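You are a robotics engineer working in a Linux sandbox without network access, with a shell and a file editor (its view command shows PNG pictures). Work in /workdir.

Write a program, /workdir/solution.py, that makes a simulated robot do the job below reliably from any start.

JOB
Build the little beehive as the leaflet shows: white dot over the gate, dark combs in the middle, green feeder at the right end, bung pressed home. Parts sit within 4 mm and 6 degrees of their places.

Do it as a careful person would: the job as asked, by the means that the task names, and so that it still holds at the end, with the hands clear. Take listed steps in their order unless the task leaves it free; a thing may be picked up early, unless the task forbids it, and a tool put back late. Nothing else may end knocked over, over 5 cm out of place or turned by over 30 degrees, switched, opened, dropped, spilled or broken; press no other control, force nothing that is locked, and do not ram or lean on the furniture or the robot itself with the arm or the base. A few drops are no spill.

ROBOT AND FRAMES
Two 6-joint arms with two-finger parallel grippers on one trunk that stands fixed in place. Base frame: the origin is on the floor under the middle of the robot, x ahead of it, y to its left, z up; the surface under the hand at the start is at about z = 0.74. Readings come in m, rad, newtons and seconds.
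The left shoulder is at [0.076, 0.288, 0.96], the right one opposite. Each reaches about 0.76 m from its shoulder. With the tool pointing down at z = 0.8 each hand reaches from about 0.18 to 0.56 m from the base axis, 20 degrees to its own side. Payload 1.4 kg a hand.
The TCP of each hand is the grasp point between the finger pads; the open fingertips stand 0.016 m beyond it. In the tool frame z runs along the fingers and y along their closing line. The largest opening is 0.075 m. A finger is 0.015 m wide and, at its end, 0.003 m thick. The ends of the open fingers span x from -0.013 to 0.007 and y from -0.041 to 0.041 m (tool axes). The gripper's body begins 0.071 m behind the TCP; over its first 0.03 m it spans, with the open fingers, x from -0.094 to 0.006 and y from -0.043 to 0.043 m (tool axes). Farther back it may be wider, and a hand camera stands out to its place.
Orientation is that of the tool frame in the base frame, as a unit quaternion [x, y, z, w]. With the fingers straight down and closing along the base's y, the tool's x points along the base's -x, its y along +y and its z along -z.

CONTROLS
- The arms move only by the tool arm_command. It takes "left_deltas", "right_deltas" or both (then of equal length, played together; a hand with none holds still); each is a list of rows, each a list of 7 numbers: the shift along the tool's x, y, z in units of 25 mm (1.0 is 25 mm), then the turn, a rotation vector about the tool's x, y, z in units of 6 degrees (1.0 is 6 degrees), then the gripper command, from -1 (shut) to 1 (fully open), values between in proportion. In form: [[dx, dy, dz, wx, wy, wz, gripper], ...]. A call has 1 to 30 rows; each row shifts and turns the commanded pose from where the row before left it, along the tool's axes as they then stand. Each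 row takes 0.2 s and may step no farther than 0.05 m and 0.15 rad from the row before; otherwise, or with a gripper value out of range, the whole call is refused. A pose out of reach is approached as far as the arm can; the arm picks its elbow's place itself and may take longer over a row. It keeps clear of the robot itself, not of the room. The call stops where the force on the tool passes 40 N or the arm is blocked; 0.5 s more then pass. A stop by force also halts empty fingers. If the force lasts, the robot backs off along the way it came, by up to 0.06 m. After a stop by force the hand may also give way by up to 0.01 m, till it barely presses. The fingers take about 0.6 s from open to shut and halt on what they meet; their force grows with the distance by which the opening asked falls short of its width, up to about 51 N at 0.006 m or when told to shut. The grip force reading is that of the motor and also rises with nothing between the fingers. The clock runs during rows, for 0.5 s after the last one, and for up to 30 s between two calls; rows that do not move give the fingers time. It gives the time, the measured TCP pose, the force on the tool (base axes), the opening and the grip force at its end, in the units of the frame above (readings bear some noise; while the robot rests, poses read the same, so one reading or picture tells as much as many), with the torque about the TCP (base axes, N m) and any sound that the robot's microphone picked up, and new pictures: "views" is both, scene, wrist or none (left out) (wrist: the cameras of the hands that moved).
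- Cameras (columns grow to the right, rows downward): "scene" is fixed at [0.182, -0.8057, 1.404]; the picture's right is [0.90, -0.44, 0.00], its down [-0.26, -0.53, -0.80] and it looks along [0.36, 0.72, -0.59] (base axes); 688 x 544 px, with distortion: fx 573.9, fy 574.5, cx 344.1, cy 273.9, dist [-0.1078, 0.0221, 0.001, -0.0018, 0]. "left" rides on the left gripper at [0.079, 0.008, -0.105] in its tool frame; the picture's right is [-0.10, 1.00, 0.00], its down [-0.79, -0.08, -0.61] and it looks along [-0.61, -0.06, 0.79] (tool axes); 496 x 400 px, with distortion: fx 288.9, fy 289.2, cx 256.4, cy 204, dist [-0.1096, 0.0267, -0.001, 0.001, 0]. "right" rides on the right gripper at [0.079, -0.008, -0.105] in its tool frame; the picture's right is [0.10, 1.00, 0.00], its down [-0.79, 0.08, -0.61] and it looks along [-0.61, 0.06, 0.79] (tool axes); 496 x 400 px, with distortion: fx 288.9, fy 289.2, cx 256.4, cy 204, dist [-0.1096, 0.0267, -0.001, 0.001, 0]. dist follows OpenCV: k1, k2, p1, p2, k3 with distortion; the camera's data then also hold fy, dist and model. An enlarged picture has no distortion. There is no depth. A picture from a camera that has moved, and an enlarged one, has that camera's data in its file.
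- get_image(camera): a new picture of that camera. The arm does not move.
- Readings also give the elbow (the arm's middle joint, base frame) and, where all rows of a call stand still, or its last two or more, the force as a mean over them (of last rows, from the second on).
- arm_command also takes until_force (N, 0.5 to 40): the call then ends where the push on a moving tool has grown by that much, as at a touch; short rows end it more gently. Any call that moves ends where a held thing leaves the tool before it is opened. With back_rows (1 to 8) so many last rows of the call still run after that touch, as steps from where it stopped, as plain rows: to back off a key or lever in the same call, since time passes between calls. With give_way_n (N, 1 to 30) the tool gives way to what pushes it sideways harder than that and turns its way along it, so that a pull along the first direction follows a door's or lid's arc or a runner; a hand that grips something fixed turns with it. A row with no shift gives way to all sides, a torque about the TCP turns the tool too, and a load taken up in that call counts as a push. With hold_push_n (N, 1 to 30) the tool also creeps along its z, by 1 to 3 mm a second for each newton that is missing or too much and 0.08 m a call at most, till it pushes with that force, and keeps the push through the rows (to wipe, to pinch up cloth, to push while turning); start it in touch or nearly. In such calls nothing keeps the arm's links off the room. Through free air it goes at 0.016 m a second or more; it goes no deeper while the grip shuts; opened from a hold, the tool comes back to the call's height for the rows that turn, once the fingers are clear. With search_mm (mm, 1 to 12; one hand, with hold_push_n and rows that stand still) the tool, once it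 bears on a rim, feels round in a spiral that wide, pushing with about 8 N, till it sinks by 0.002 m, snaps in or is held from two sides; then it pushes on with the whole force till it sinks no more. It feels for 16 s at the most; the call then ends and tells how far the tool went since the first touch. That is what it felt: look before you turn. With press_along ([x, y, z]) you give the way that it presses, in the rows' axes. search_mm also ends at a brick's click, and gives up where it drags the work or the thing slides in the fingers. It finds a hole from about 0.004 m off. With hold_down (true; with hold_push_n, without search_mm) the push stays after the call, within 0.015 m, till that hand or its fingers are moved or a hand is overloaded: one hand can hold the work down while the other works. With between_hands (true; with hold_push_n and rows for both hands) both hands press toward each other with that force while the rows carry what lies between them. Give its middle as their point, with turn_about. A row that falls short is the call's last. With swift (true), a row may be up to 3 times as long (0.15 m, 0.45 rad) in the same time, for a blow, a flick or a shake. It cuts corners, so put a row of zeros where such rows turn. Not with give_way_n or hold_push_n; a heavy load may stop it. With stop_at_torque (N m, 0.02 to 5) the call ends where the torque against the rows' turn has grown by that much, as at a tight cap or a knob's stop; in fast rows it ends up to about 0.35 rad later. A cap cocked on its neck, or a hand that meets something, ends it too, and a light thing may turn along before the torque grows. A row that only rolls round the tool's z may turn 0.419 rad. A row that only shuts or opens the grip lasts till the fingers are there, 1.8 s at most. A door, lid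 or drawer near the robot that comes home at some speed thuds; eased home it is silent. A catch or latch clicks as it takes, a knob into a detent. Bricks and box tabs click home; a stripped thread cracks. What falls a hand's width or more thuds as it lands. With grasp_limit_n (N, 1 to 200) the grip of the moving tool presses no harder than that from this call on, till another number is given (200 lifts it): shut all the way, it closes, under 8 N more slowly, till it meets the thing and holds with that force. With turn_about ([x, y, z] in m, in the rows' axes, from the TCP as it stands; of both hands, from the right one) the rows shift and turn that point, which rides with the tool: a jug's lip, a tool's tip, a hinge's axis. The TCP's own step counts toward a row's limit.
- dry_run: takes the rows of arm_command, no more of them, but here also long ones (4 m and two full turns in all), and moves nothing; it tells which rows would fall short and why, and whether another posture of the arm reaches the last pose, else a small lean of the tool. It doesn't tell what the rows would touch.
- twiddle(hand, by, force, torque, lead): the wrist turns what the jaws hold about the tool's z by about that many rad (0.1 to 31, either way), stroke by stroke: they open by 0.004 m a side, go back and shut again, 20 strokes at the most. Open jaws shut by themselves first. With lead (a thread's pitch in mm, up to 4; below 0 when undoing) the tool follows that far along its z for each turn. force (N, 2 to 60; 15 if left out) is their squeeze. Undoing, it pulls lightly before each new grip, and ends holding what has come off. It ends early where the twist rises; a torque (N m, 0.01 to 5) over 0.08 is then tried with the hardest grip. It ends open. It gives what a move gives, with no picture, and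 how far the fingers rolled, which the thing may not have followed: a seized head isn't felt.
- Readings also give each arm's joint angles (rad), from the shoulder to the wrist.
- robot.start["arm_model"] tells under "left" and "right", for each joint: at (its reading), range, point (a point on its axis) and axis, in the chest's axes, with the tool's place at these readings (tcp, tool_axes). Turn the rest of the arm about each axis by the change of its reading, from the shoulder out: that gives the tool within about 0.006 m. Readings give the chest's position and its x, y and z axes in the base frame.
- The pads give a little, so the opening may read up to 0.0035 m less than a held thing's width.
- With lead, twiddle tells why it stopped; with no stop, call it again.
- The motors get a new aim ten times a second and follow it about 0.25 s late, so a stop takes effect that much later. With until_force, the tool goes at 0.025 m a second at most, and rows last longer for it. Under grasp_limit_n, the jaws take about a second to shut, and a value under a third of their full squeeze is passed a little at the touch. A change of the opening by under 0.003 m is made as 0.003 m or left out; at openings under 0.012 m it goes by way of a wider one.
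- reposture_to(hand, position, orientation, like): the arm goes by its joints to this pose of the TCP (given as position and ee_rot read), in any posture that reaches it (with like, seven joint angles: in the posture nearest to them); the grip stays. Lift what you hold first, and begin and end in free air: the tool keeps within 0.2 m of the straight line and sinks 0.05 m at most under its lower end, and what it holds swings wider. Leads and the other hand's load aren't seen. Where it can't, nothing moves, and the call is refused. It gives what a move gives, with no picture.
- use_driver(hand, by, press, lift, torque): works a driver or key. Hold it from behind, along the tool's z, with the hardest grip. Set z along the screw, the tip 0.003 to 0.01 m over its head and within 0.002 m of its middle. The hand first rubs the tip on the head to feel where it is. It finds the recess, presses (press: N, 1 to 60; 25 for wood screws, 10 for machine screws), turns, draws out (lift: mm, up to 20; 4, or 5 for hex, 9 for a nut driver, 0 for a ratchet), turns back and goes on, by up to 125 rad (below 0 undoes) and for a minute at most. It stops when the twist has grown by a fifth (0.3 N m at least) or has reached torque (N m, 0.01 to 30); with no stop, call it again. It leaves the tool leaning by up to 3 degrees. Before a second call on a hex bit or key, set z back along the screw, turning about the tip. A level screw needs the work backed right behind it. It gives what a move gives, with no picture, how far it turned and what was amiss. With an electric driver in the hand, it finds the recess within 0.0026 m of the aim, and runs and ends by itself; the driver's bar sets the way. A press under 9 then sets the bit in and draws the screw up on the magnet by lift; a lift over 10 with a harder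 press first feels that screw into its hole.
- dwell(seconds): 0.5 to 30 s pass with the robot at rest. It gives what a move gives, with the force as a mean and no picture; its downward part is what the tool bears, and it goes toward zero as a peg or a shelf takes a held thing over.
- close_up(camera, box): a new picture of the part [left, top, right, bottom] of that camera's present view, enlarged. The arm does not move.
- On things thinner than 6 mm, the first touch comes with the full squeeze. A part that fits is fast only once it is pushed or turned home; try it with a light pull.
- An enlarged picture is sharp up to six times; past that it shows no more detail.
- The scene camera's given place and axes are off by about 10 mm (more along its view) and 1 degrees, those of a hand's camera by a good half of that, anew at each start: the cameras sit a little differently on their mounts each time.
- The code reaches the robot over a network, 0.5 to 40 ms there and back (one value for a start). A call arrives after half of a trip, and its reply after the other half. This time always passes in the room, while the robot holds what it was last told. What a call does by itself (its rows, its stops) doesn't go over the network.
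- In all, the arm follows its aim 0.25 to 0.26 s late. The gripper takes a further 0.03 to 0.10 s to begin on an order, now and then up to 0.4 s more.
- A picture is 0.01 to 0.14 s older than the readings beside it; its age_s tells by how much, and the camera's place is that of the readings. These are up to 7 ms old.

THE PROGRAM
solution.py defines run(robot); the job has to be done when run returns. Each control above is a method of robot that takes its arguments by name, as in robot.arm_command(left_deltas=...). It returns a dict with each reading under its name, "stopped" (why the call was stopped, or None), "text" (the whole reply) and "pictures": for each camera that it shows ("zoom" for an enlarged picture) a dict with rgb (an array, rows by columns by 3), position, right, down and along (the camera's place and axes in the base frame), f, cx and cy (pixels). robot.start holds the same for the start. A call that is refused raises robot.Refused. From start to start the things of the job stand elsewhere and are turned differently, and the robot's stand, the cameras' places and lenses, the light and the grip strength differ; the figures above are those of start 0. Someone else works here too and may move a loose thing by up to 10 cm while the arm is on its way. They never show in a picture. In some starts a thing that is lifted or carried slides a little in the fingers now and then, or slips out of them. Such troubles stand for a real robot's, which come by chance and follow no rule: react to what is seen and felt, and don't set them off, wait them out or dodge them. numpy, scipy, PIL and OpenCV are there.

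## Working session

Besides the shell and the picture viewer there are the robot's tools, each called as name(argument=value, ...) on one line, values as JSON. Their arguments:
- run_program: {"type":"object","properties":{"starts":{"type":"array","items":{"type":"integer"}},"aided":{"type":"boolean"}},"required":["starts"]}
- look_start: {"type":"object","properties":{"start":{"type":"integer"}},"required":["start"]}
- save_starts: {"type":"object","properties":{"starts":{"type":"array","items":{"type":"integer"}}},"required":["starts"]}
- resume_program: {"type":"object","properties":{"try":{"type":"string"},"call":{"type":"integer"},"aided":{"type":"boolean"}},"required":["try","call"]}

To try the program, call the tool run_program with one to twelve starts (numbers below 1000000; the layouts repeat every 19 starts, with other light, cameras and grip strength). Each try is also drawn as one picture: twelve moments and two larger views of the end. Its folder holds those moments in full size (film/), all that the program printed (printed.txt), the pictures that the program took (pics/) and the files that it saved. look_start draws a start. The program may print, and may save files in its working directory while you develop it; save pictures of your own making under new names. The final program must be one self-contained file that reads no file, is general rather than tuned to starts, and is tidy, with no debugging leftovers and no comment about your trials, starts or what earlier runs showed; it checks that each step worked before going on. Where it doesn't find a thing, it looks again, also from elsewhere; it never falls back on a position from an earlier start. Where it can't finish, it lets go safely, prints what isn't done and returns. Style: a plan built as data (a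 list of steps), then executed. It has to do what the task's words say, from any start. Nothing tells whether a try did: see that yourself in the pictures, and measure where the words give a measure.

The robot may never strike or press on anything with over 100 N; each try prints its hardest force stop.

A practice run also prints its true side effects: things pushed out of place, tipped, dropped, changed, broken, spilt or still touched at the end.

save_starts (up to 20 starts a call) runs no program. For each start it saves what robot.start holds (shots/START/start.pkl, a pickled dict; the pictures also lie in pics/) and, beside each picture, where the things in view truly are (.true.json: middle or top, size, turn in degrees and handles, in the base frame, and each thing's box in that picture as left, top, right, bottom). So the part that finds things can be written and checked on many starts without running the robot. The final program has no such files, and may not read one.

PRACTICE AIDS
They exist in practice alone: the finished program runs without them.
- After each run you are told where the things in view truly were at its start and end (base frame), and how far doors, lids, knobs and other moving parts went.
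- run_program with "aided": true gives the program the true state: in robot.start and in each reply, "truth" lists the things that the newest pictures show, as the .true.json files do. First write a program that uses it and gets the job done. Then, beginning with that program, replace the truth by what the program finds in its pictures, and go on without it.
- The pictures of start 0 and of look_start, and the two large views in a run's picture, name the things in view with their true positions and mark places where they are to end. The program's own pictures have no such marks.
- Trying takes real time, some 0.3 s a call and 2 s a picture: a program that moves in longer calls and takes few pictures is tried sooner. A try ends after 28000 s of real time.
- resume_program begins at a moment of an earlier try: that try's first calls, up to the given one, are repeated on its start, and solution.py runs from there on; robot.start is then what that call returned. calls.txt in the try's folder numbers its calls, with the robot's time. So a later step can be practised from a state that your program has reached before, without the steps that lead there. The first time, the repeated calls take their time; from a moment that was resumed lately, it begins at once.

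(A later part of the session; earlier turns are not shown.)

```bash
cd /workdir/dev; cat s7_cell.py
```

```text
from s6_plan import *  #dev
from scipy.optimize import linear_sum_assignment

# ---------------------------------------------------------------- knowing where things are

FLAT = spread((1, 1, 0.3), (0.05, 0.05, 1))
SCENE = spread((10, 10, 18), 1.2)
GLIMPSED = spread((9, 9, 6), (1, 1, 5))
TABLE_TOP = np.pad(pixels((0.3, -0.45), (0.9, 0.6), 0.05).reshape(-1, 2), ((0, 0), (0, 1))) + TABLE_Z * UP
FRAMES, FRAME_COUNTS = ("comb", "feeder", "foundation"), (2, 1, 3)
TOP_BAR = np.c_[np.zeros(9), np.linspace(-0.048, 0.048, 9), np.full(9, 0.0972)]
DOT = np.insert(np.r_[circle(0.011, 8)[1:], [(0, 0)]] + (0, 0.0654), 1, -0.0735, axis=1)
HALF_TURN = flat(0, 0, 0, math.pi)
SURE = 4.0
FIXTURES = ("rack", "gate block", "leaflet")


class Cell:
    """The robot with all that it knows of the table."""

    def __init__(self, robot):
        self.robot, self.belief, self.kinds = robot, Belief(), make_kinds()
        self.parts, self.lost, self.heard = [], [], ""
        self.arms = {hand: Arm(hand, robot, self.belief, self.on_reply) for hand in HANDS}
        self.scene = Body("scene", None, camera_pose(robot.start["pictures"]["scene"]))
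        self.belief.reset(self.scene, SCENE)
        self.overview = View(robot.start["pictures"]["scene"], self.scene)
        table = [block((250, 1150), (-650, 800), (600, 1000 * TABLE_Z), TABLE)]
        stand = [block((-100, 170), (-420, 420), (800, 925), BLACK), block((-90, 0), (-45, 45), (900, 1700), BLACK)]
        wall = [block((-300, 1200), (-800, -635), (0, 1150), ANY)]
        self.room = [Body("room", Shape(solids, 0.5), np.eye(4)) for solids in (table, stand, wall)]
        self.planner = Planner(self.arms, self.room, self.parts)
        self.watch(TABLE_TOP)
        for name in ("box", "roof", "leaflet", "rack", "floor", "crown board", "gate block", "bung"):
            self.expect(name, place=(*MIDDLE, TABLE_Z))
        for x in RACK_SLOTS:
            self.expect("frame", self.part("rack"), (x / 1000, 0, 0.009))
        self.expect("gate", self.part("gate block"), (0, 0, 0.006))

    def watch(self, points):
        """Has idle arms wait where they leave these points in sight."""
        self.parks = {hand: self.planner.parking(arm, self.scene.T[:3, 3], points) for hand, arm in self.arms.items()}

    def on_reply(self, reply):
        self.heard += str(reply.get("heard") or "")
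        for arm in self.arms.values():
            arm.read(reply)

    def note(self, *words):  #dev
        pass  #dev

    def part(self, name):
        return next(part for part in self.parts + self.lost if part.name == name)

    def group(self, part):
        """A part and all that rides on it."""
        return [part] + [other for other in self.parts + self.lost if part in other.line()[1:]]

    def doubt(self, part, cov):
        self.belief.fade(part, np.ones(6), cov)

    def robot_bodies(self):
        return [body for arm in self.arms.values() for body in arm.bodies()]

    def bodies(self):
        return self.parts + self.room[:1] + self.robot_bodies()

    def travel(self, arm, T, slide=False):
        q, margin = arm.joints_for(T)
        if margin < -0.02:
            raise Mishap("out of reach")
        arm.follow(self.planner.path(arm, np.clip(q, LOW + 0.02, HIGH - 0.02), slide), learn=not slide)

    def park(self, arm):
        if not arm.held and np.abs(arm.q - self.parks[arm.side]).max() > 0.15:
            arm.follow(self.planner.path(arm, self.parks[arm.side]))

    # ------------------------------------------------------------ looking

    def picture(self, camera, box=None):
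        reply = self.robot.get_image(camera=camera) if box is None else self.robot.close_up(camera=camera, box=box)
        return next(iter(reply["pictures"].values()))

    def hand_view(self, arm):
        return View(self.picture(arm.side), arm.camera)

    def scene_view(self, parts, border=0.0):
        """The scene camera's picture, enlarged round these parts."""
        around = np.vstack([apply(part.T, part.shape.corners) for part in parts])
        uv, size = self.overview.project(np.r_[around - border, around + border])[0], self.overview.size
        half = size / 2 * np.clip(((np.ptp(uv, axis=0) + 16) / size).max(), 0.17, 1.0)
        middle = np.clip((uv.min(0) + uv.max(0)) / 2, half, size - half)
        return View(self.picture("scene", [int(k) for k in np.r_[middle - half, middle + half]]), self.scene)

    def fit(self, views, shown=None, span=56):
        """Corrects what is known by these views; tells how well each part fits, leaving out those that do not."""
        shown = list(self.parts if shown is None else shown)
        while shown:
            fit = self.belief.fit(views, shown, self.bodies(), span)
            rated = {part: fit.quality(part) for part in shown}
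            bad = [part for part, (share, count, _) in rated.items()
                   if count >= 14 and share < 0.36 and fit.quality(part, creases=True)[0] < 0.55]
            self.note("fit", fit, views, rated, bad)  #dev
            if not bad:
                self.belief.absorb(fit)
                break
            fit.undo()
            shown = [part for part in shown if part not in bad]
        for part in shown:
            if part.name == "frame":
                self.weigh_colours(part, views)
            elif part.sureness < 3 * SURE:
                self.weigh_sides(part, views)
        return {part: rated[part][2] for part in shown}

    def glance(self, view, part, points, normal):
        """How plainly a view shows these points on a face of a part, and their tones."""
        P, eye = apply(part.T, points), view.camera.T[:3, 3]
        rays, (uv, z) = unit(P - eye), view.project(P)
        seen = view.inside(uv) & (z > 0.02) & (cast(eye, rays, self.bodies())[0] > np.linalg.norm(P - eye, axis=1) - 0.003)
        return seen * np.clip(-5 * rays @ part.T[:3, :3] @ normal - 0.5, 0, 1), tones(sample(view.soft, uv[None])[0])

    def weigh_colours(self, frame, views):
        """Gathers what the colour of a frame's top bar tells of its sort."""
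        for view in views:
            plain, tone = self.glance(view, frame, TOP_BAR, UP)
            dark, green = suits(tone, DARK), suits(tone, GREEN)
            frame.votes += np.array([dark, green, suits(tone, PINE) * (1 - dark) * (1 - green)]) @ plain
        frame.sureness = np.ptp(np.sort(frame.votes)[1:]) / 2

    def support(self, part, view):
        """How well a view bears out the way round that a part stands: by the box's dot, or by the floor's edges."""
        if part.name == "box":
            plain, tone = self.glance(view, part, DOT, (0, -1, 0))
            return plain @ (2 * suits(tone, WHITE) - suits(tone, BLUE))
        edges = Edges(view, part, self.bodies(), 4.0, 1500)
        if not edges.count:
            return 0.0
        edges.match(4)
        found = np.minimum(1.0, 2 * (edges.score * (np.abs(edges.place) < 1.8)).max(1))
        return 0.07 * (found - 0.45)[edges.lit].sum()

    def weigh_sides(self, part, views):
        """Compares a part's looks with those that it would have half a turn round, and keeps the likelier way."""
        ways, support = [part.local, part.local @ HALF_TURN], np.zeros(2)
        for k, part.local in enumerate(ways):
            support[k] = sum(self.support(part, view) for view in views)
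        part.sureness += support[0] - support[1]
        self.note("sides", part.name, support, part.sureness)  #dev
        part.local = ways[int(part.sureness < 0)]
        if part.sureness < 0:
            self.belief.fade(part, np.array([-1, -1, 1, -1, -1, 1]), 0.0)
            part.sureness *= -1

    @staticmethod
    def in_hand(arm, mm, deg):
        """The doubt about a held part's pose that comes from its shifting and turning between the fingers."""
        A = adjoint(inv(arm.held.local))
        return A @ spread(mm, deg) @ A.T

    def best_of(self, part, starts, cov, views):
        """Fits a part on trial from each start and leaves it where it fits best.

        Tells the share and the number of its edge points that were found there.
        """
        group, tried = self.group(part), []
        for part.local in starts:
            trial = Belief()
            trial.reset(part, cov)
            fit = trial.fit(views, group, group + [body for body in self.bodies() if body not in group])
            share, count, _ = fit.quality(creases=True)
            tried.append(((share * count + 2) / (count + 6), share * count, part.local))
        share, found, part.local = max(tried, key=lambda each: each[0] * (each[1] + 2))
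        self.note("best of", part.name, np.array([each[0] for each in tried]) * 10, round(found), twist(starts[0], part.local))  #dev
        return share, found

    def slack(self, part):
        """How far a part may have shifted unnoticed."""
        if isinstance(part.parent, Arm):
            return self.in_hand(part.parent, (10, 2, 10), (3, 7, 3))
        return spread((12, 12, 0.3), (0.05, 0.05, 6)) if part.parent is None else spread((9, 9, 6), (4, 4, 6))

    def round_about(self, part):
        """A part's pose, and those that lie a step or two aside of it or of its last seat."""
        if isinstance(part.parent, Arm):
            return [part.local]
        seat = next((local for parent, local in part.haunts[::-1] if parent and parent is part.parent), part.local)
        steps = [(x, 0, 0.002) for x in (-0.018, -0.009, 0.009, 0.018)] + [(0, y, 0.002) for y in (-0.009, 0.009)]
        return [part.local] + [seat @ pose(step) for step in steps]

    def has_shifted(self, part, views, swivels=()):
        """Moves a part to where it fits clearly better, if there is such a place near by."""
        start = part.local
        starts = self.round_about(part) + [pose(R=ry(math.radians(angle))) @ start for angle in swivels]
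        share_here, found_here = self.best_of(part, [start], 1e-3 * self.slack(part), views)
        share, found = self.best_of(part, starts, self.slack(part), views)
        if share > max(share_here + 0.08, 0.55 * (gap(start, part.local)[1] > 0.2)) and found > 1.15 * found_here + 2:
            return True
        part.local = start
        return False

    def doubt_brushed(self, part):
        """Doubts the places of the things that a heavy part stands so close to that it may have pushed them."""
        if part.kind.weight > 2:
            for other in self.planner.others(part):
                if other.name in FIXTURES and distances(apply(part.T, part.kind.skin), [other]).min() < 0.012:
                    self.doubt(other, 9 * FLAT)

    def look(self, arm, *focus):
        """Looks with a hand and, enlarged round the parts in focus, with the scene camera."""
        views = [self.hand_view(arm), self.scene_view(focus)]
        if arm.held:
            self.doubt(arm.held, self.in_hand(arm, 0.7, 0.7))
        self.doubt_brushed(focus[0])
        fitting = self.fit(views)
        stacks = {part.line()[-1] for part in focus if part.parent in self.parts and fitting.get(part, 0.0) < 0.35}
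        for base in stacks:
            self.doubt(base, 0.5 * self.slack(base))
        fitting, before = self.fit(views) if stacks else fitting, {part: part.local for part in focus}
        suspects = [part for part in focus if fitting.get(part, 0.0) < (0.75 if part in self.planner.shunned else 0.45)]
        astray = [part for part in suspects if part not in fitting or self.has_shifted(part, views)]
        if not astray:
            return
        for part in astray:
            if part is arm.held and part not in fitting:
                self.has_shifted(part, views, (-14, 14, -28, 28, -42, 42))
            self.doubt(part, self.slack(part) * (0.1 if part in fitting or part is arm.held else 1.0))
        fitting = self.fit(views, [part for part in self.parts if part in astray or part in fitting])
        for part in astray:
            if part not in fitting:
                part.local = before[part]
                raise Astray([each for each in part.line() if each in self.parts and each not in fitting][-1])

    # ------------------------------------------------------------ searching

    def expect(self, name, parent=None, place=(0, 0, 0)):
        """Adds a part that is still to be found."""
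        part = Part(name, self.kinds[name], pose(place))
        part.parent, part.near = parent, (MIDDLE, REACH)
        self.lost.append(part)
        self.belief.reset(part, spread((1.5, 1.5, 0.5), (0.5, 0.5, 1)))
        return part

    def lose(self, part):
        """Counts a part, with all that rides on it, as not where it was."""
        if part.parent not in self.arms.values():
            part.haunts.append((part.parent, part.local))
        part.attach(None)
        part.near, group = (part.T[:2, 3], np.full(2, 0.25)), self.group(part)
        self.lost += [each for each in group if each not in self.lost]
        self.parts[:] = [each for each in self.parts if each not in group]
        part.sureness = np.inf if np.isinf(part.sureness) else 0.0

    def glimpsed(self, part, camera):
        """The doubt about a part that stands on a line of sight, at a height that is as unsure as the camera is."""
        ray = apply(inv(part.T), camera.T[:3, 3]) - part.shape.centre
        along = np.diag([0.0, 0, 0, 1, 1, 0])
        along[:3, 2] = ray / ray[2]
        J = along @ self.belief.sway(camera, part.T)
        return GLIMPSED + J @ self.belief.P @ J.T

    def plant(self, part, camera):
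        """Stands a part on the table; where it seemed to hover or lean, the camera is mostly to blame."""
        seen, level = inv(camera.T) @ part.T, flat(*part.T[:2, 3], TABLE_Z, yaw_of(part.T))
        self.belief.lean(self.belief.sway(camera, part.T)[2:5], twist(part.T, level)[2:5], GLIMPSED[2:5, 2:5])
        eye, middle = camera.T[:3, 3], apply(camera.T @ seen, part.shape.centre)
        middle += (eye - middle) * (TABLE_Z + part.shape.centre[2] - middle[2]) / (eye - middle)[2]
        part.T = flat(*middle, yaw_of(camera.T @ seen)) @ pose(-part.shape.centre)

    def spot(self, part, colours):
        """Seeks a lost part in one view, where it has been and where its colours are; its edges must fit too."""
        group, last = self.group(part), part.T
        colours.explain(self.parts)
        options = [(parent, local) for parent, local in part.haunts[:-3:-1] if parent not in self.lost]
        options += [(None, T) for _, T in colours.candidates(group, pose(TABLE_Z * UP), part.kind.turns, *part.near)]
        for part.parent, part.local in options:
            score, seen = colours.score(group)
            self.note("candidate", part, score, seen)  #dev
            if part.parent is None and (score < 0.2 or seen < 0.45):
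                continue
            view = self.scene_view(group, 0.012) if colours.view.camera is self.scene else colours.view
            ways = self.round_about(part) if part.parent else [part.local]
            ways += [part.local @ HALF_TURN] * (part.sureness < SURE)
            share, _ = self.best_of(part, ways, spread(7, 6) if part.parent else self.glimpsed(part, view.camera), [view])
            self.note("tried", part, colours.score(group)[0], share)  #dev
            if share > 0.45 and colours.score(group)[0] + share > (0.8 if part.name == "leaflet" or part.parent else 1.1):
                if part.parent is None:
                    self.plant(part, view.camera)
                self.belief.reset(part, spread(4, 3) if part.parent else spread((100, 100, 0.3), (0.05, 0.05, 10)))
                self.lost[:] = [each for each in self.lost if each not in group]
                self.parts += group
                self.fit([view], group, 14)
                return
        part.parent, part.local = None, last

    def name_frames(self):
        """Shares out the names among the frames in the rack by the colours that they have shown."""
        frames, sorts = [part for part in self.parts if part.name == "frame"], np.repeat(range(3), FRAME_COUNTS)
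        shares = np.array([frame.votes / (frame.votes.sum() + 2) for frame in frames])
        for frame, sort in zip(frames, sorts[linear_sum_assignment(shares[:, sorts], maximize=True)[1]]):
            frame.name, frame.kind, frame.sureness = FRAMES[sort], self.kinds[FRAMES[sort]], np.inf
            frame.shape = frame.kind.shape
        self.note("frames", *[f"{frame.name[:3]}{frame.votes.round()}" for frame in frames])  #dev

    def study(self, view):
        """Corrects what is known by a view, and seeks the lost parts in it."""
        self.fit([view])
        colours, tried = None, []
        while roots := [part for part in self.lost if part.parent is None and part not in tried]:
            if colours is None or gap(colours.stance, view.camera.T)[1] > 0.008:
                colours, tried = Colours(view, self.robot_bodies() + self.room[1:2]), []
            tried.append(roots[0])
            self.spot(roots[0], colours)

    def look_out(self, hand, azimuth, reach, lean):
        """Takes a hand high over the table and studies what it sees from there."""
        arm, azimuth = self.arms[hand], SIDE[hand] * math.radians(azimuth)
        at = shoulder(hand) + [reach * math.cos(azimuth), reach * math.sin(azimuth), 0.03]
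        self.park(self.arms[OTHER[hand]])
        self.travel(arm, pose(at, tool_axes(1.3 * azimuth, math.radians(lean))))
        self.study(self.hand_view(arm))

    def unknown(self):
        return self.lost + [part for part in self.parts if part.sureness < SURE]

    def search(self):
        """Looks from above and then from ever more places, till all parts are found and known for sure."""
        if not self.unknown():
            return
        for arm in self.arms.values():
            self.park(arm)
        self.study(View(self.picture("scene"), self.scene))
        places = [(hand, azimuth, reach, lean) for hand in HANDS for azimuth in (35, 10, -20, -45)
                  for reach, lean in ((0.38, 20), (0.28, 0)) if not self.arms[hand].held]

        def aside(hand, azimuth, reach, lean):
            aim = shoulder(hand) + (reach + 0.03 + 0.007 * lean) * rz(SIDE[hand] * math.radians(azimuth))[:, 0]
            return np.linalg.norm(aim[:2] - self.unknown()[0].line()[-1].T[:2, 3])

        while self.unknown() and places:
            places.sort(key=lambda place: aside(*place))
            with contextlib.suppress(Mishap):
                self.look_out(*places.pop(0))

    def calibrate(self):
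        """Learns how far off the cameras and arms are, doubting anew what was learnt while few things were known."""
        self.doubt(self.scene, SCENE)
        for part in self.parts:
            self.doubt(part, spread((8, 8, 0.1), (0, 0, 2)) * (0.01 if part.parent else 1.0))
        for arm in self.arms.values():
            self.belief.reset(arm, arm.unknown)
            self.park(arm)
        self.overview = View(self.picture("scene"), self.scene)
        self.fit([self.overview, self.scene_view([part for part in self.parts if part.name != "leaflet"])], span=14)
        for hand in HANDS:
            for azimuth in (10, -20, -45):
                with contextlib.suppress(Mishap):
                    self.look_out(hand, azimuth, 0.38, 20)
```

```bash
cd /workdir/dev; cat s4_arm.py; cat lab.py
```

```text
from s3_see import *  #dev
import itertools

# ---------------------------------------------------------------- arms

OPEN = 0.075
CHOICES = np.array(list(itertools.product((0.0, 1.0), repeat=6)))
STIFFNESS = np.array([80.0, 80, 80, 10, 10, 10])
FLEX = 0.16  # how far the links give under a load, as a share of what the motors give
MASSES = ((1.4, 2), (1.2, 3), (0.4, 4), (0.9, 6))  # of each link, and how many joints bear it
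LANDING = np.array([0.0010, 0.0025, 0.0025, 0.0022, 0.002, 0.002])  # how exactly each joint can be moved
MOST_URGE = np.array([0.008, 0.018, 0.018, 0.03, 0.03, 0.03])


class Mishap(Exception):
    """Something did not go as expected; the step is looked at anew."""


class Astray(Mishap):
    def __init__(self, part):
        super().__init__(f"the {part.name} is not where it was")
        self.part = part


def read_pose(reading, side):
    return pose(reading[side + "_position"], Rotation.from_quat(reading[side + "_ee_rot"]).as_matrix())


def camera_pose(picture):
    axes = np.c_[picture["right"], picture["down"], picture["along"]]
    return pose(picture["position"], Rotation.from_matrix(axes).as_matrix())


def miss_of(T, goal):
    """The shift and turn, in the room's axes, that would take a pose to the goal."""
    return np.r_[goal[:3, 3] - T[:3, 3], rotvec(goal[:3, :3] @ T[:3, :3].T)]


class Servo:
    """Learns by how much the aims of an arm's joints must lead them, and where the commanded pose really is.

    State: per joint a bias, a dry friction, a friction that grows with the torque and a passing error;
    then the shift and turn of the commanded pose, and the weight in the hand.
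    """
    PASSING, OFFSET, LOAD = slice(18, 24), slice(24, 30), 30

    def __init__(self, side, q):
        self.side = side
        self.x = np.r_[0, 2, -3, 0, 0, 0, 5, 6, 12, 8, 10.5, 11, 0, 140, 40, 60, 80, 0, np.zeros(13)] / 1000
        self.P = np.diag(np.r_[1.5, [4] * 5, 1.5, 3, 3, 3, 2, 2, 0, [35] * 4, 0, np.zeros(13)] ** 2) / 1e6
        self.restart(q)

    def forget(self, where, sigma):
        self.x[where] = self.P[where] = self.P[:, where] = 0.0
        self.P[where, where] = np.diag(np.square(sigma)) if np.ndim(sigma) else sigma ** 2

    def restart(self, q):
        """The commanded pose is the measured one."""
        self.forget(self.OFFSET, [0.0015] * 3 + [0.004] * 3)
        self.command, self.sense = fk(self.side, q), np.zeros(6)
        self.pivot = pose(self.command[:3, 3])

    def bear(self, weight):
        self.forget(self.LOAD, 0.25 * weight)
        self.x[self.LOAD] = weight

    def offset(self):
        return self.pivot @ nudge(self.x[self.OFFSET]) @ inv(self.pivot)

    def aim(self):
        return ik(self.side, self.offset() @ self.command)[0]

    def step(self, aim):
        """The next step of the commanded pose towards this aim, and whether it gets there."""
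        before, goal = self.command, inv(self.offset()) @ fk(self.side, aim)
        length, angle = gap(before, goal)
        parts = int(max(length / 0.048, angle / 0.145)) + 1
        self.command = goal if parts == 1 else blend(before, goal, 1 / parts)
        return twist(before, self.command), parts == 1

    def terms(self, q, lever):
        """The lead per unit of each state; `lever` is the lead per newton in the hand."""
        T, points, axes = chain(self.side, q)
        middles = [*(points[1:4] + points[2:5]) / 2, apply(T, (-0.044, 0, -0.1))]
        torque = sum(9.81 * mass * np.cross(axes, middle - points)[:, 2] * (np.arange(6) < joints)
                     for middle, (mass, joints) in zip(middles, MASSES))
        strain = np.abs(torque / STIFFNESS + self.x[self.LOAD] * lever)
        return np.c_[np.eye(6), np.diag(self.sense), np.diag(self.sense * strain), np.eye(6), np.zeros((6, 6)), lever]

    def pass_by(self, change):
        keep = np.ones(len(self.x))
        keep[self.PASSING] = np.exp(-np.abs(change) / 0.15 - np.linalg.norm(change) / 1.0)
        self.x, self.P = self.x * keep, self.P * keep * keep[:, None] + np.diag((1 - keep ** 2) * 0.003 ** 2)

    def urge(self, more):
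        """Leads joints that stuck by that much more."""
        self.x[self.PASSING] = np.clip(self.x[self.PASSING] + more, -MOST_URGE, MOST_URGE)
        self.P[self.PASSING, self.PASSING] += np.diag(more ** 2)

    def learn(self, aim, q, lever, moved):
        H = self.terms(q, lever)
        surprise, J = (aim - q - H @ self.x)[moved], jacobian(self.side, aim)
        back = np.linalg.solve(J.T @ J + 1e-5 * np.eye(6), J.T)
        H[:, self.OFFSET] = -back @ adjoint(inv(pose(fk(self.side, aim)[:3, 3])) @ self.pivot)
        H, loose = H[moved], 0.0007 * back[moved, :3]
        S = H @ self.P @ H.T + loose @ loose.T + 0.0022 ** 2 * np.eye(len(H))
        S += np.diag(np.maximum(surprise ** 2 / 4 - np.diag(S), 0))
        K = np.linalg.solve(S, H @ self.P).T
        self.x, self.P = self.x + K @ surprise, self.P - K @ S @ K.T


class Arm(Body):
    """A hand at its true pose; it learns how far its readings are off."""

    def __init__(self, side, robot, belief, on_reply):
        mount = inv(read_pose(robot.start, side)) @ camera_pose(robot.start["pictures"][side])
        super().__init__(side)
        self.side, self.robot, self.belief, self.on_reply = side, robot, belief, on_reply
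        self.error = np.zeros(18)  # joint offsets; shift and tilt of the shoulder; a passing error of the hand
        self.camera = Body(side + " camera", None, mount, self)
        self.fingers = [Body("finger", finger_shape(sign), None, self) for sign in (-1, 1)]
        self.limbs = [Body("limb", link_shape(*size)) for size in LIMBS]
        self.q, self.held = joints_of(side, robot.start[side + "_joint angles"]), None
        self.servo, self.flex, self.sagged = Servo(side, self.q), np.zeros(6), False
        usual = ik(side, pose(shoulder(side) + [0.35, 0, -0.1], tool_axes(0)))[0]
        mix = np.eye(18)
        mix[6:9, :6] = -jacobian(side, usual)[:3]
        sigma = np.r_[0.008, 0.012, 0.012, 0.055, 0.035, 0.05, [0.004] * 3, [0.007] * 3, [0.001] * 3, [0.003] * 3]
        self.unknown = mix @ np.diag(sigma ** 2) @ mix.T
        belief.reset(self, self.unknown)
        self.read(robot.start)
        self.opening = self.gap
        self.calibrate(View(robot.start["pictures"][side], self.camera))

    def calibrate(self, view):
        """Finds how the camera really sits on the hand from where it shows the fingers."""
        given, cov, tried = self.camera.local, spread((5, 5, 9), 0.45), []
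        for shift in itertools.product((-0.006, 0, 0.006), (-0.007, 0, 0.007), (-0.012, 0, 0.012)):
            self.camera.local = given @ pose(shift)
            share, count, _ = Fit([view], self.fingers, self.fingers, [self.camera], cov).run(56).quality()
            tried.append((share * count / (count + 20), self.camera.local[:3, 3]))
        self.camera.local = pose(max(tried, key=lambda each: each[0])[1], given[:3, :3])
        self.belief.reset(self.camera, cov)
        self.belief.absorb(self.belief.fit([view], self.fingers, self.fingers, 12))
        self.belief.fade(self.camera, np.ones(6), spread(0.4, 0.05))
        self.shape = palm_shape(self.camera.local)

    def base(self):
        at = pose(shoulder(self.side))
        return at @ nudge(self.error[6:12]) @ inv(at)

    def pose_at(self, q):
        return self.base() @ fk(self.side, q + self.error[:6] + self.flex) @ nudge(self.error[12:])

    def joints_for(self, T):
        return ik(self.side, inv(self.base()) @ T @ inv(nudge(self.error[12:])), self.error[:6] + self.flex)

    def joints_at(self, q):
        """Points on the joints from the shoulder to the wrist."""
        return apply(self.base(), chain(self.side, q + self.error[:6])[1][..., 1:5, :])

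    def link(self):
        turn = np.kron(np.eye(2), self.local[:3, :3].T)
        return np.hstack([turn @ jacobian(self.side, self.q + self.error[:6]),
                          adjoint(inv(self.local) @ pose(shoulder(self.side))), np.eye(6)])

    def correct(self, change, found):
        self.error = self.error + change
        if found is not None:
            self.error[12:] = 0
            self.error[12:] = twist(self.pose_at(self.q), found)
        self.local = self.pose_at(self.q)

    def read(self, reading):
        side, before = self.side, self.q
        q = joints_of(side, reading[side + "_joint angles"])
        weight = np.array([7.0, 7, 7, 1, 1, 1])
        J, miss = jacobian(side, q) * weight[:, None], miss_of(fk(side, q), read_pose(reading, side)) * weight
        self.q = q + np.linalg.solve(J.T @ J + np.eye(6), J.T @ miss)
        self.gap = reading[side + "_finger_gap"]
        moved = np.linalg.norm(self.q - before)
        if moved > 0.002:
            self.servo.pass_by(self.q - before)
            keep = math.exp(-moved / 0.6)
            self.error[12:] *= keep
            self.unsettle((1 - keep ** 2) * spread(1.0, 0.2) + spread(0.2, 0.04), keep)
        self.flex = -FLEX * self.effort(self.q, self.servo.x[Servo.LOAD] * UP)
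        self.local = self.pose_at(self.q)
        for finger, sign in zip(self.fingers, (-1, 1)):
            finger.local = pose((0, sign * self.gap / 2, 0))
        points, across = self.joints_at(self.q), rz(self.q[0])[:, 1]
        for limb, a, b in zip(self.limbs, points, points[1:]):
            limb.local = pose(a, np.c_[np.cross(across, unit(b - a)), across, unit(b - a)])

    def effort(self, q, force):
        """How far the aim must lead each joint to put a force on what the hand holds."""
        T, points, axes = chain(self.side, q + self.error[:6])
        middle = T[:3, 3] if self.held is None else apply(T @ self.held.local, self.held.shape.centre)
        return np.cross(axes, middle - points) @ force / STIFFNESS

    def bodies(self):
        return [self] + self.fingers + self.limbs

    def unsettle(self, cov, keep=1.0):
        """Adds to the doubt about where the hand is just now."""
        full = np.zeros((18, 18))
        full[12:, 12:] = cov
        self.belief.fade(self, np.r_[np.ones(12), np.full(6, keep)], full)

    def send(self, aims):
        """Plays joint aims as rows. An arm that sags far under its load counts as blocked in a call's last row; that is no mishap."""
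        fingers = np.clip(2 * self.opening / OPEN - 1, -1, 1)
        while aims:
            rows = []
            while aims and len(rows) < 30:
                step, there = self.servo.step(aims[0])
                rows.append(np.r_[step[:3] / 0.025, step[3:] / math.radians(6), fingers].tolist())
                aims = aims[1:] if there else aims
            reply = self.robot.arm_command(**{self.side + "_deltas": rows})
            self.on_reply(reply)
            stop = reply["stopped"] or ""
            self.sagged = f"row {len(rows)} " in stop and "blocked;" in stop
            if stop:
                self.servo.restart(self.q)
                if not self.sagged:
                    raise Mishap(stop)

    def led(self, q, push=0.0):
        """The aim that brings the joints to these readings, and then presses down with so many newtons."""
        lever = self.effort(q, UP)
        return np.clip(q + self.servo.terms(q, lever) @ self.servo.x - push * lever, LOW + 0.012, HIGH - 0.012)

    def learn(self, aim, sense):
        """Learns from the joints that were drawn to where they are, in this sense, by this aim."""
        if min(aim[2], self.q[2]) > BEND + 0.2 and not self.sagged:
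            self.servo.sense = sense
            self.servo.learn(aim, self.q, self.effort(self.q, UP), sense != 0)
            self.servo.sense = np.zeros(6)

    def arrive(self, aims, q):
        """Plays aims that lead to these joint readings, waits, and takes the strain off; tells the aim at rest."""
        self.servo.sense = np.zeros(6)
        rest = self.led(q)
        self.send(aims + [aims[-1], aims[-1], (aims[-1] + rest) / 2, rest])
        return rest

    def follow(self, path, learn=True):
        """Goes through joint readings, one a row, aiming ahead of each joint by its friction."""
        start, last, aims = self.q, self.q, []
        for q in path:
            self.servo.sense = np.clip(self.servo.sense + (q - last) / 0.002, -1, 1)
            aims.append(self.led(q))
            last = q
        sense = np.trunc(1.1 * self.servo.sense) * (np.abs(path - start).max(0) > 0.004)
        self.arrive(aims, last)
        if learn:
            self.learn(aims[-1], sense)

    def glide(self, goal, step=0.012, learn=True):
        """Goes straight to a pose."""
        length, angle = gap(self.T, goal)
        n = int(max(length, angle / 3) / step) + 2
        q, margin = self.joints_for(np.array([blend(self.T, goal, (k + 1) / n) for k in range(n)]))
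        if margin.min() < -0.06:
            raise Mishap("out of reach")
        self.follow(q, learn)

    def motions(self, offset):
        """How each joint moves a pose that rides on the hand."""
        J = jacobian(self.side, self.q + self.error[:6])
        J[:3] += np.cross(J[3:].T, self.T[:3, :3] @ offset[:3, 3]).T
        return J

    def settle(self, goal, within, offset=np.eye(4), tries=8, hover=0.0):
        """Brings a pose that rides on the hand to the goal, moving no more joints than is worth it.

        With `hover` it stays that far above, on the arc along which the shoulder alone will dip it to the goal.
        """
        within = np.r_[np.array(within[:3]) / 1000, np.radians(within[3:])]
        axes = np.kron(np.eye(2), rz(-yaw_of(goal)) if goal[2, 2] > 0.9 else rz(-self.q[0] + self.q[5])) / within[:, None]
        more = np.zeros(6)
        if self.joints_for(shifted(goal, hover * UP) @ inv(offset))[1] < -0.03:
            raise Mishap("out of reach")
        for left in range(tries, -1, -1):
            J, before, shear = self.motions(offset), self.q, np.eye(6)
            if hover:
                shear[:, 2] = np.where(np.arange(6) == 2, 1.0, -J[:, 1] / J[2, 1])
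            miss = axes @ (shear @ miss_of(self.T @ offset, goal) + np.r_[hover * UP, 0, 0, 0])
            if np.abs(miss).max() < 1 or not left:
                return np.abs(miss).max()
            A = (axes @ shear @ J) * CHOICES[:, None]
            steps = np.linalg.solve(A.transpose(0, 2, 1) @ A + 400 * np.eye(6), (miss @ A)[..., None])
            cost = ((miss - (A @ steps)[..., 0]) ** 2).sum(1) + ((A * LANDING) ** 2).sum((1, 2)) + 0.02 * CHOICES.sum(1)
            step = np.clip(steps[1 + cost[1:].argmin(), :, 0], -0.1, 0.1)
            sense = self.servo.sense = np.sign(np.round(step, 6))
            aim = self.led(before + step)
            rest = self.arrive([(aim + self.servo.aim()) / 2, aim], before + step)
            moved = self.q - before
            slid = (np.abs(moved) > 0.004) & (moved * sense <= 0)
            stuck = (moved * sense < 0.3 * np.abs(step)) & ~slid
            self.learn(np.where(slid, rest, aim), np.where(slid, np.sign(moved), sense * ~stuck))
            more = stuck * np.minimum(0.5 * (np.abs(step) + more) + 1.3 * LANDING, MOST_URGE / 2)
            self.servo.urge(more * sense)

    def ease_to(self, aim, step=0.025, back=False):
        last = self.servo.aim()
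        way = list(np.linspace(last, aim, int(np.abs(aim - last).max() / step) + 3)[1:]) + [aim]
        self.send(way + (way[::-1] + [last] if back else []))

    def dip(self, q, offset, depth):
        """Lowers a pose that rides on the hand by the shoulder alone; friction holds the other joints."""
        self.servo.sense = np.eye(6)[1]
        self.ease_to(self.led(q - depth / self.motions(offset)[2, 1] * self.servo.sense), 0.015)

    def press(self, force, q):
        """Presses down on what the hand bears on at these joint readings."""
        self.servo.sense = np.clip(-force * self.effort(q, UP) / 0.004, -1, 1)
        self.ease_to(self.led(q, force * (1 + FLEX)))

    def push(self, force, q):
        """Presses like that for a moment only."""
        self.servo.sense = np.clip(-force * self.effort(q, UP) / 0.004, -1, 1)
        aim = self.led(q, force * (1 + FLEX))
        self.ease_to(aim, max(0.04, np.abs(aim - self.servo.aim()).max() / 9), back=True)

    def relax(self, q, weight=0.0):
        """Rests at these joint readings."""
        self.servo.sense = np.zeros(6)
        self.servo.bear(weight)
        self.ease_to(self.led(q), 0.04)

    def grip(self, opening):
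        self.opening = opening
        self.send([self.servo.aim()] * 3)
# development harness
from s8_job import *
from dv import overlay, wire
import pickle, time, traceback
np.set_printoptions(precision=1,suppress=True,linewidth=200)
MM=np.array([1e3,1e3,1e3,57.3,57.3,57.3])
NM={'hive floor':'floor','hive box':'box','crown board':'crown board','hive roof':'roof','cork bung':'bung','entrance gate':'gate','gate block':'gate block','frame rack':'rack','foundation frame':'foundation','comb frame':'comb','frame feeder':'feeder','leaflet':'leaflet'}
def fm(T): return f'({T[0,3]*1000:.0f},{T[1,3]*1000:.0f},{T[2,3]*1000:.0f},{math.degrees(yaw_of(T)):.0f})'
def show(part,r):
    if r is None: return 'NONE'
    k=part.kind; o=''
    def gr(h,g): return f"{h[0]}{math.degrees(math.acos(-k.G[g][2,2])):.0f}{'s' if k.slide[g] else ''}{np.round(k.G[g][:2,3]*1e3).astype(int)}"
    for m in r:
        if m[0]=='take': o+=gr(m[1],m[2])+(f'~{math.degrees(m[3]):.0f}' if m[3] else '')
        if m[0]=='put': o+='>'+fm(m[1])
        if m[0]=='pass': o+='='+fm(m[1])+gr(m[2],m[3])
    return o
class Tap:
    """records all calls"""
    def __init__(s,robot): s.r=robot; s.start=robot.start; s.Refused=robot.Refused; s.log=[]; s.n=0; s.truth={}; s.time=0; s.spent=0
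    def __getattr__(s,name):
        def f(**k):
            t=time.time(); r=getattr(s.r,name)(**k); s.n+=1; s.time=r.get('time_s',s.time); s.spent+=time.time()-t
            s.log.append((name,k,{a:b for a,b in r.items() if a!='pictures'}))
            odd={a:b for a,b in r.items() if not a.startswith(('left','right','chest','time','truth','text','pictures','taken')) and 'times;' not in a and not a.startswith('stop') and b}
            if odd: s.say('REPLY',odd)
            if r.get('truth'): s.truth=r['truth']
            return r
        return f
class Lab(Builder):
    short=False
    def __init__(s,robot):
        s.f=open('log.txt','w'); s.n=0; s.t0=time.time(); s.tap=Tap(robot); s.tap.say=s.say; super().__init__(s.tap,leaflet_steps())
    def say(s,*a): print(f'[{s.tap.n} {s.tap.time:.0f}s {time.time()-s.t0:.0f}]',*a,file=s.f,flush=True)
    def note(s,tag,*w):
        if tag=='fit':
            F,views,rated,bad=w
            s.snaps=getattr(s,'snaps',[])+[(s.n+k,v.camera.T,v.camera.name,v.f,v.c,v.dist,[(p.name,p.T) for p in s.parts+s.robot_bodies()]) for k,v in enumerate(views)]
            for v in views: cv2.imwrite(f'r{s.n:03d}.jpg',v.rgb[...,::-1],[1,95]); cv2.imwrite(f'o{s.n:03d}.jpg',overlay(v,F.edges)[...,::-1]); s.n+=1
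            moved=[f'{b.name[:4]}{twist(st,b.local)*MM}' for b,st in zip(F.free,F.start) if gap(st,b.local)[0]>.002 or gap(st,b.local)[1]>.025]
            s.say(f'  o{s.n-len(views)}',' '.join(f'{p.name[:3]}:{q:.1f}/{n}/{l:.1f}' for p,(q,n,l) in rated.items() if n>=10 and (l<.45 or isinstance(p.parent,Arm))),*moved,'BAD' if bad else '',*[p.name for p in bad])
        elif tag=='calibrated':
            s.say('FOUND',s.report(s.tap.start.get('truth',[])),'scene',twist(camera_pose(s.tap.start['pictures']['scene']),s.scene.T)*MM)
            if s.short: raise SystemError
        elif tag in('candidate','tried'): s.say(tag,w[0].name,fm(w[0].T),*[f'{x:.2f}' for x in w[1:]])
        elif tag=='route': s.say('ROUTE',w[0].name,fm(w[0].T),show(*w),f'{s.planner.last:.1f}')
        elif len(w)>2 and isinstance(w[-1],Part):
            s.say(tag,*[x*MM if np.shape(x)==(6,) else x for x in w[:-2]],'| err',s.err(*w[-2:]))
        else: s.say(tag,*[x*MM if isinstance(x,np.ndarray) and x.shape==(6,) else x for x in w])
    def true(s,p):
        c=apply(p.T,p.shape.centre); T=[t for t in s.tap.truth if NM.get(t['name'])==p.name]
        return min(T,key=lambda t:np.linalg.norm(t['centre']-c)) if T else None
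    def err(s,p,o):
        a,b=s.true(p),s.true(o)
        if not a or not b: return ''
        d=(apply(p.T,p.shape.centre)-apply(o.T,o.shape.centre))-(np.array(a['centre'])-b['centre'])
        return f"{d@o.T[:3,:3]*1e3} t{a['tilt']}"
    def keep(s):
        d={k:v for k,v in s.__dict__.items() if k not in('f','tap','robot','t0','last','n')}; d['snaps']=[]
        for a in s.arms.values(): a.robot=a.on_reply=None
        pickle.dump(d,open(f'state{s.tap.n}.pkl','wb'))
        for a in s.arms.values(): a.robot,a.on_reply=s.tap,s.on_reply
    @classmethod
    def restore(cls,robot,path):
        s=cls.__new__(cls); s.__dict__.update(pickle.load(open(path,'rb'))); s.f=open('log.txt','w'); s.n=0; s.t0=time.time(); s.robot=s.tap=Tap(robot); s.tap.say=s.say; s.tap.n=int(path.split('state')[-1][:-4])
        for a in s.arms.values(): a.robot,a.on_reply=s.tap,s.on_reply
        for a in s.arms.values(): a.servo.restart(a.q)
        s.kinds=make_kinds(); s.planner.shunned={}
        for p in s.parts+s.lost:
            p.kind=s.kinds[p.name]; p.shape=p.kind.shape
            for k,v in Part(p.name,p.kind,p.T).__dict__.items(): p.__dict__.setdefault(k,v)
        for old,new in zip(s.steps[::-1],leaflet_steps()[::-1]):
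            old.__dict__.update({k:v for k,v in new.__dict__.items() if k not in('part','rounds','failures','accepted','tries','aim_off') or k not in old.__dict__})
        return s
    def from_truth(s):
        for arm in s.arms.values(): s.park(arm)
        v=View(s.picture('scene'),s.scene); T=list(s.tap.truth); have={t['name'] for t in T}; T+=[t for t in s.tap.start['truth'] if t['name'] not in have]
        s.say([t['name'] for t in T])
        for t in sorted(T,key=lambda t:t['name'] not in('frame rack','gate block')):
            if t['name'] in NM:
                n=NM[t['name']]; s.add(n,flat(*t['centre'][:2],t['foot_top_z'][0],math.radians(t['yaw'])),FLAT,s.part('rack') if n in('comb','foundation','feeder') else s.part('gate block') if n=='gate' else None)
        if not any(p.name=='leaflet' for p in s.parts):
            c=Colours(v,s.robot_bodies()).candidates(s.kinds['leaflet'].shape,pose((0,0,.74)),1,np.array([.85,.05]),(.25,.4)); s.add('leaflet',c[0][1],FLAT*400)
        s.say([p.name for p in s.parts]); s.fit([v]); s.planner.map_table()
    def report(s,truth):
        o=''
        for p in s.parts:
            T=[t for t in truth if NM.get(t['name'])==p.name]
            if T and p.name!='leaflet':
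                c=apply(p.T,p.shape.centre); t=min(T,key=lambda t:np.linalg.norm(t['centre']-c))
                o+=f" {p.name[:3]} {np.linalg.norm(c-t['centre'])*1e3:.0f},{math.degrees(wrap(yaw_of(p.T)-math.radians(t['yaw']),2*math.pi/p.kind.turns)):.0f}"+(f'[{p.sureness:.0f}]' if p.sureness<1e9 else '')
        return o+' LOST '*bool(s.lost)+' '.join(p.name for p in s.lost)
    def save(s):
        s.say('robot calls took',round(s.tap.spent)); pickle.dump((s.tap.start,[(n,k,{a:b for a,b in r.items() if a!='pictures'}) for n,k,r in s.tap.log]),open('log.pkl','wb')); pickle.dump(s.snaps,open('snaps.pkl','wb'))
def go(robot,state=None,cls=None):
    cls=cls or Lab
    c=cls.restore(robot,state) if state else cls(robot)
    try:
        c.build(); c.finish(); c.say('END',[s.name for s in c.steps if not c.done(s)])
    except Exception: c.say(traceback.format_exc())
    finally: c.save()
```

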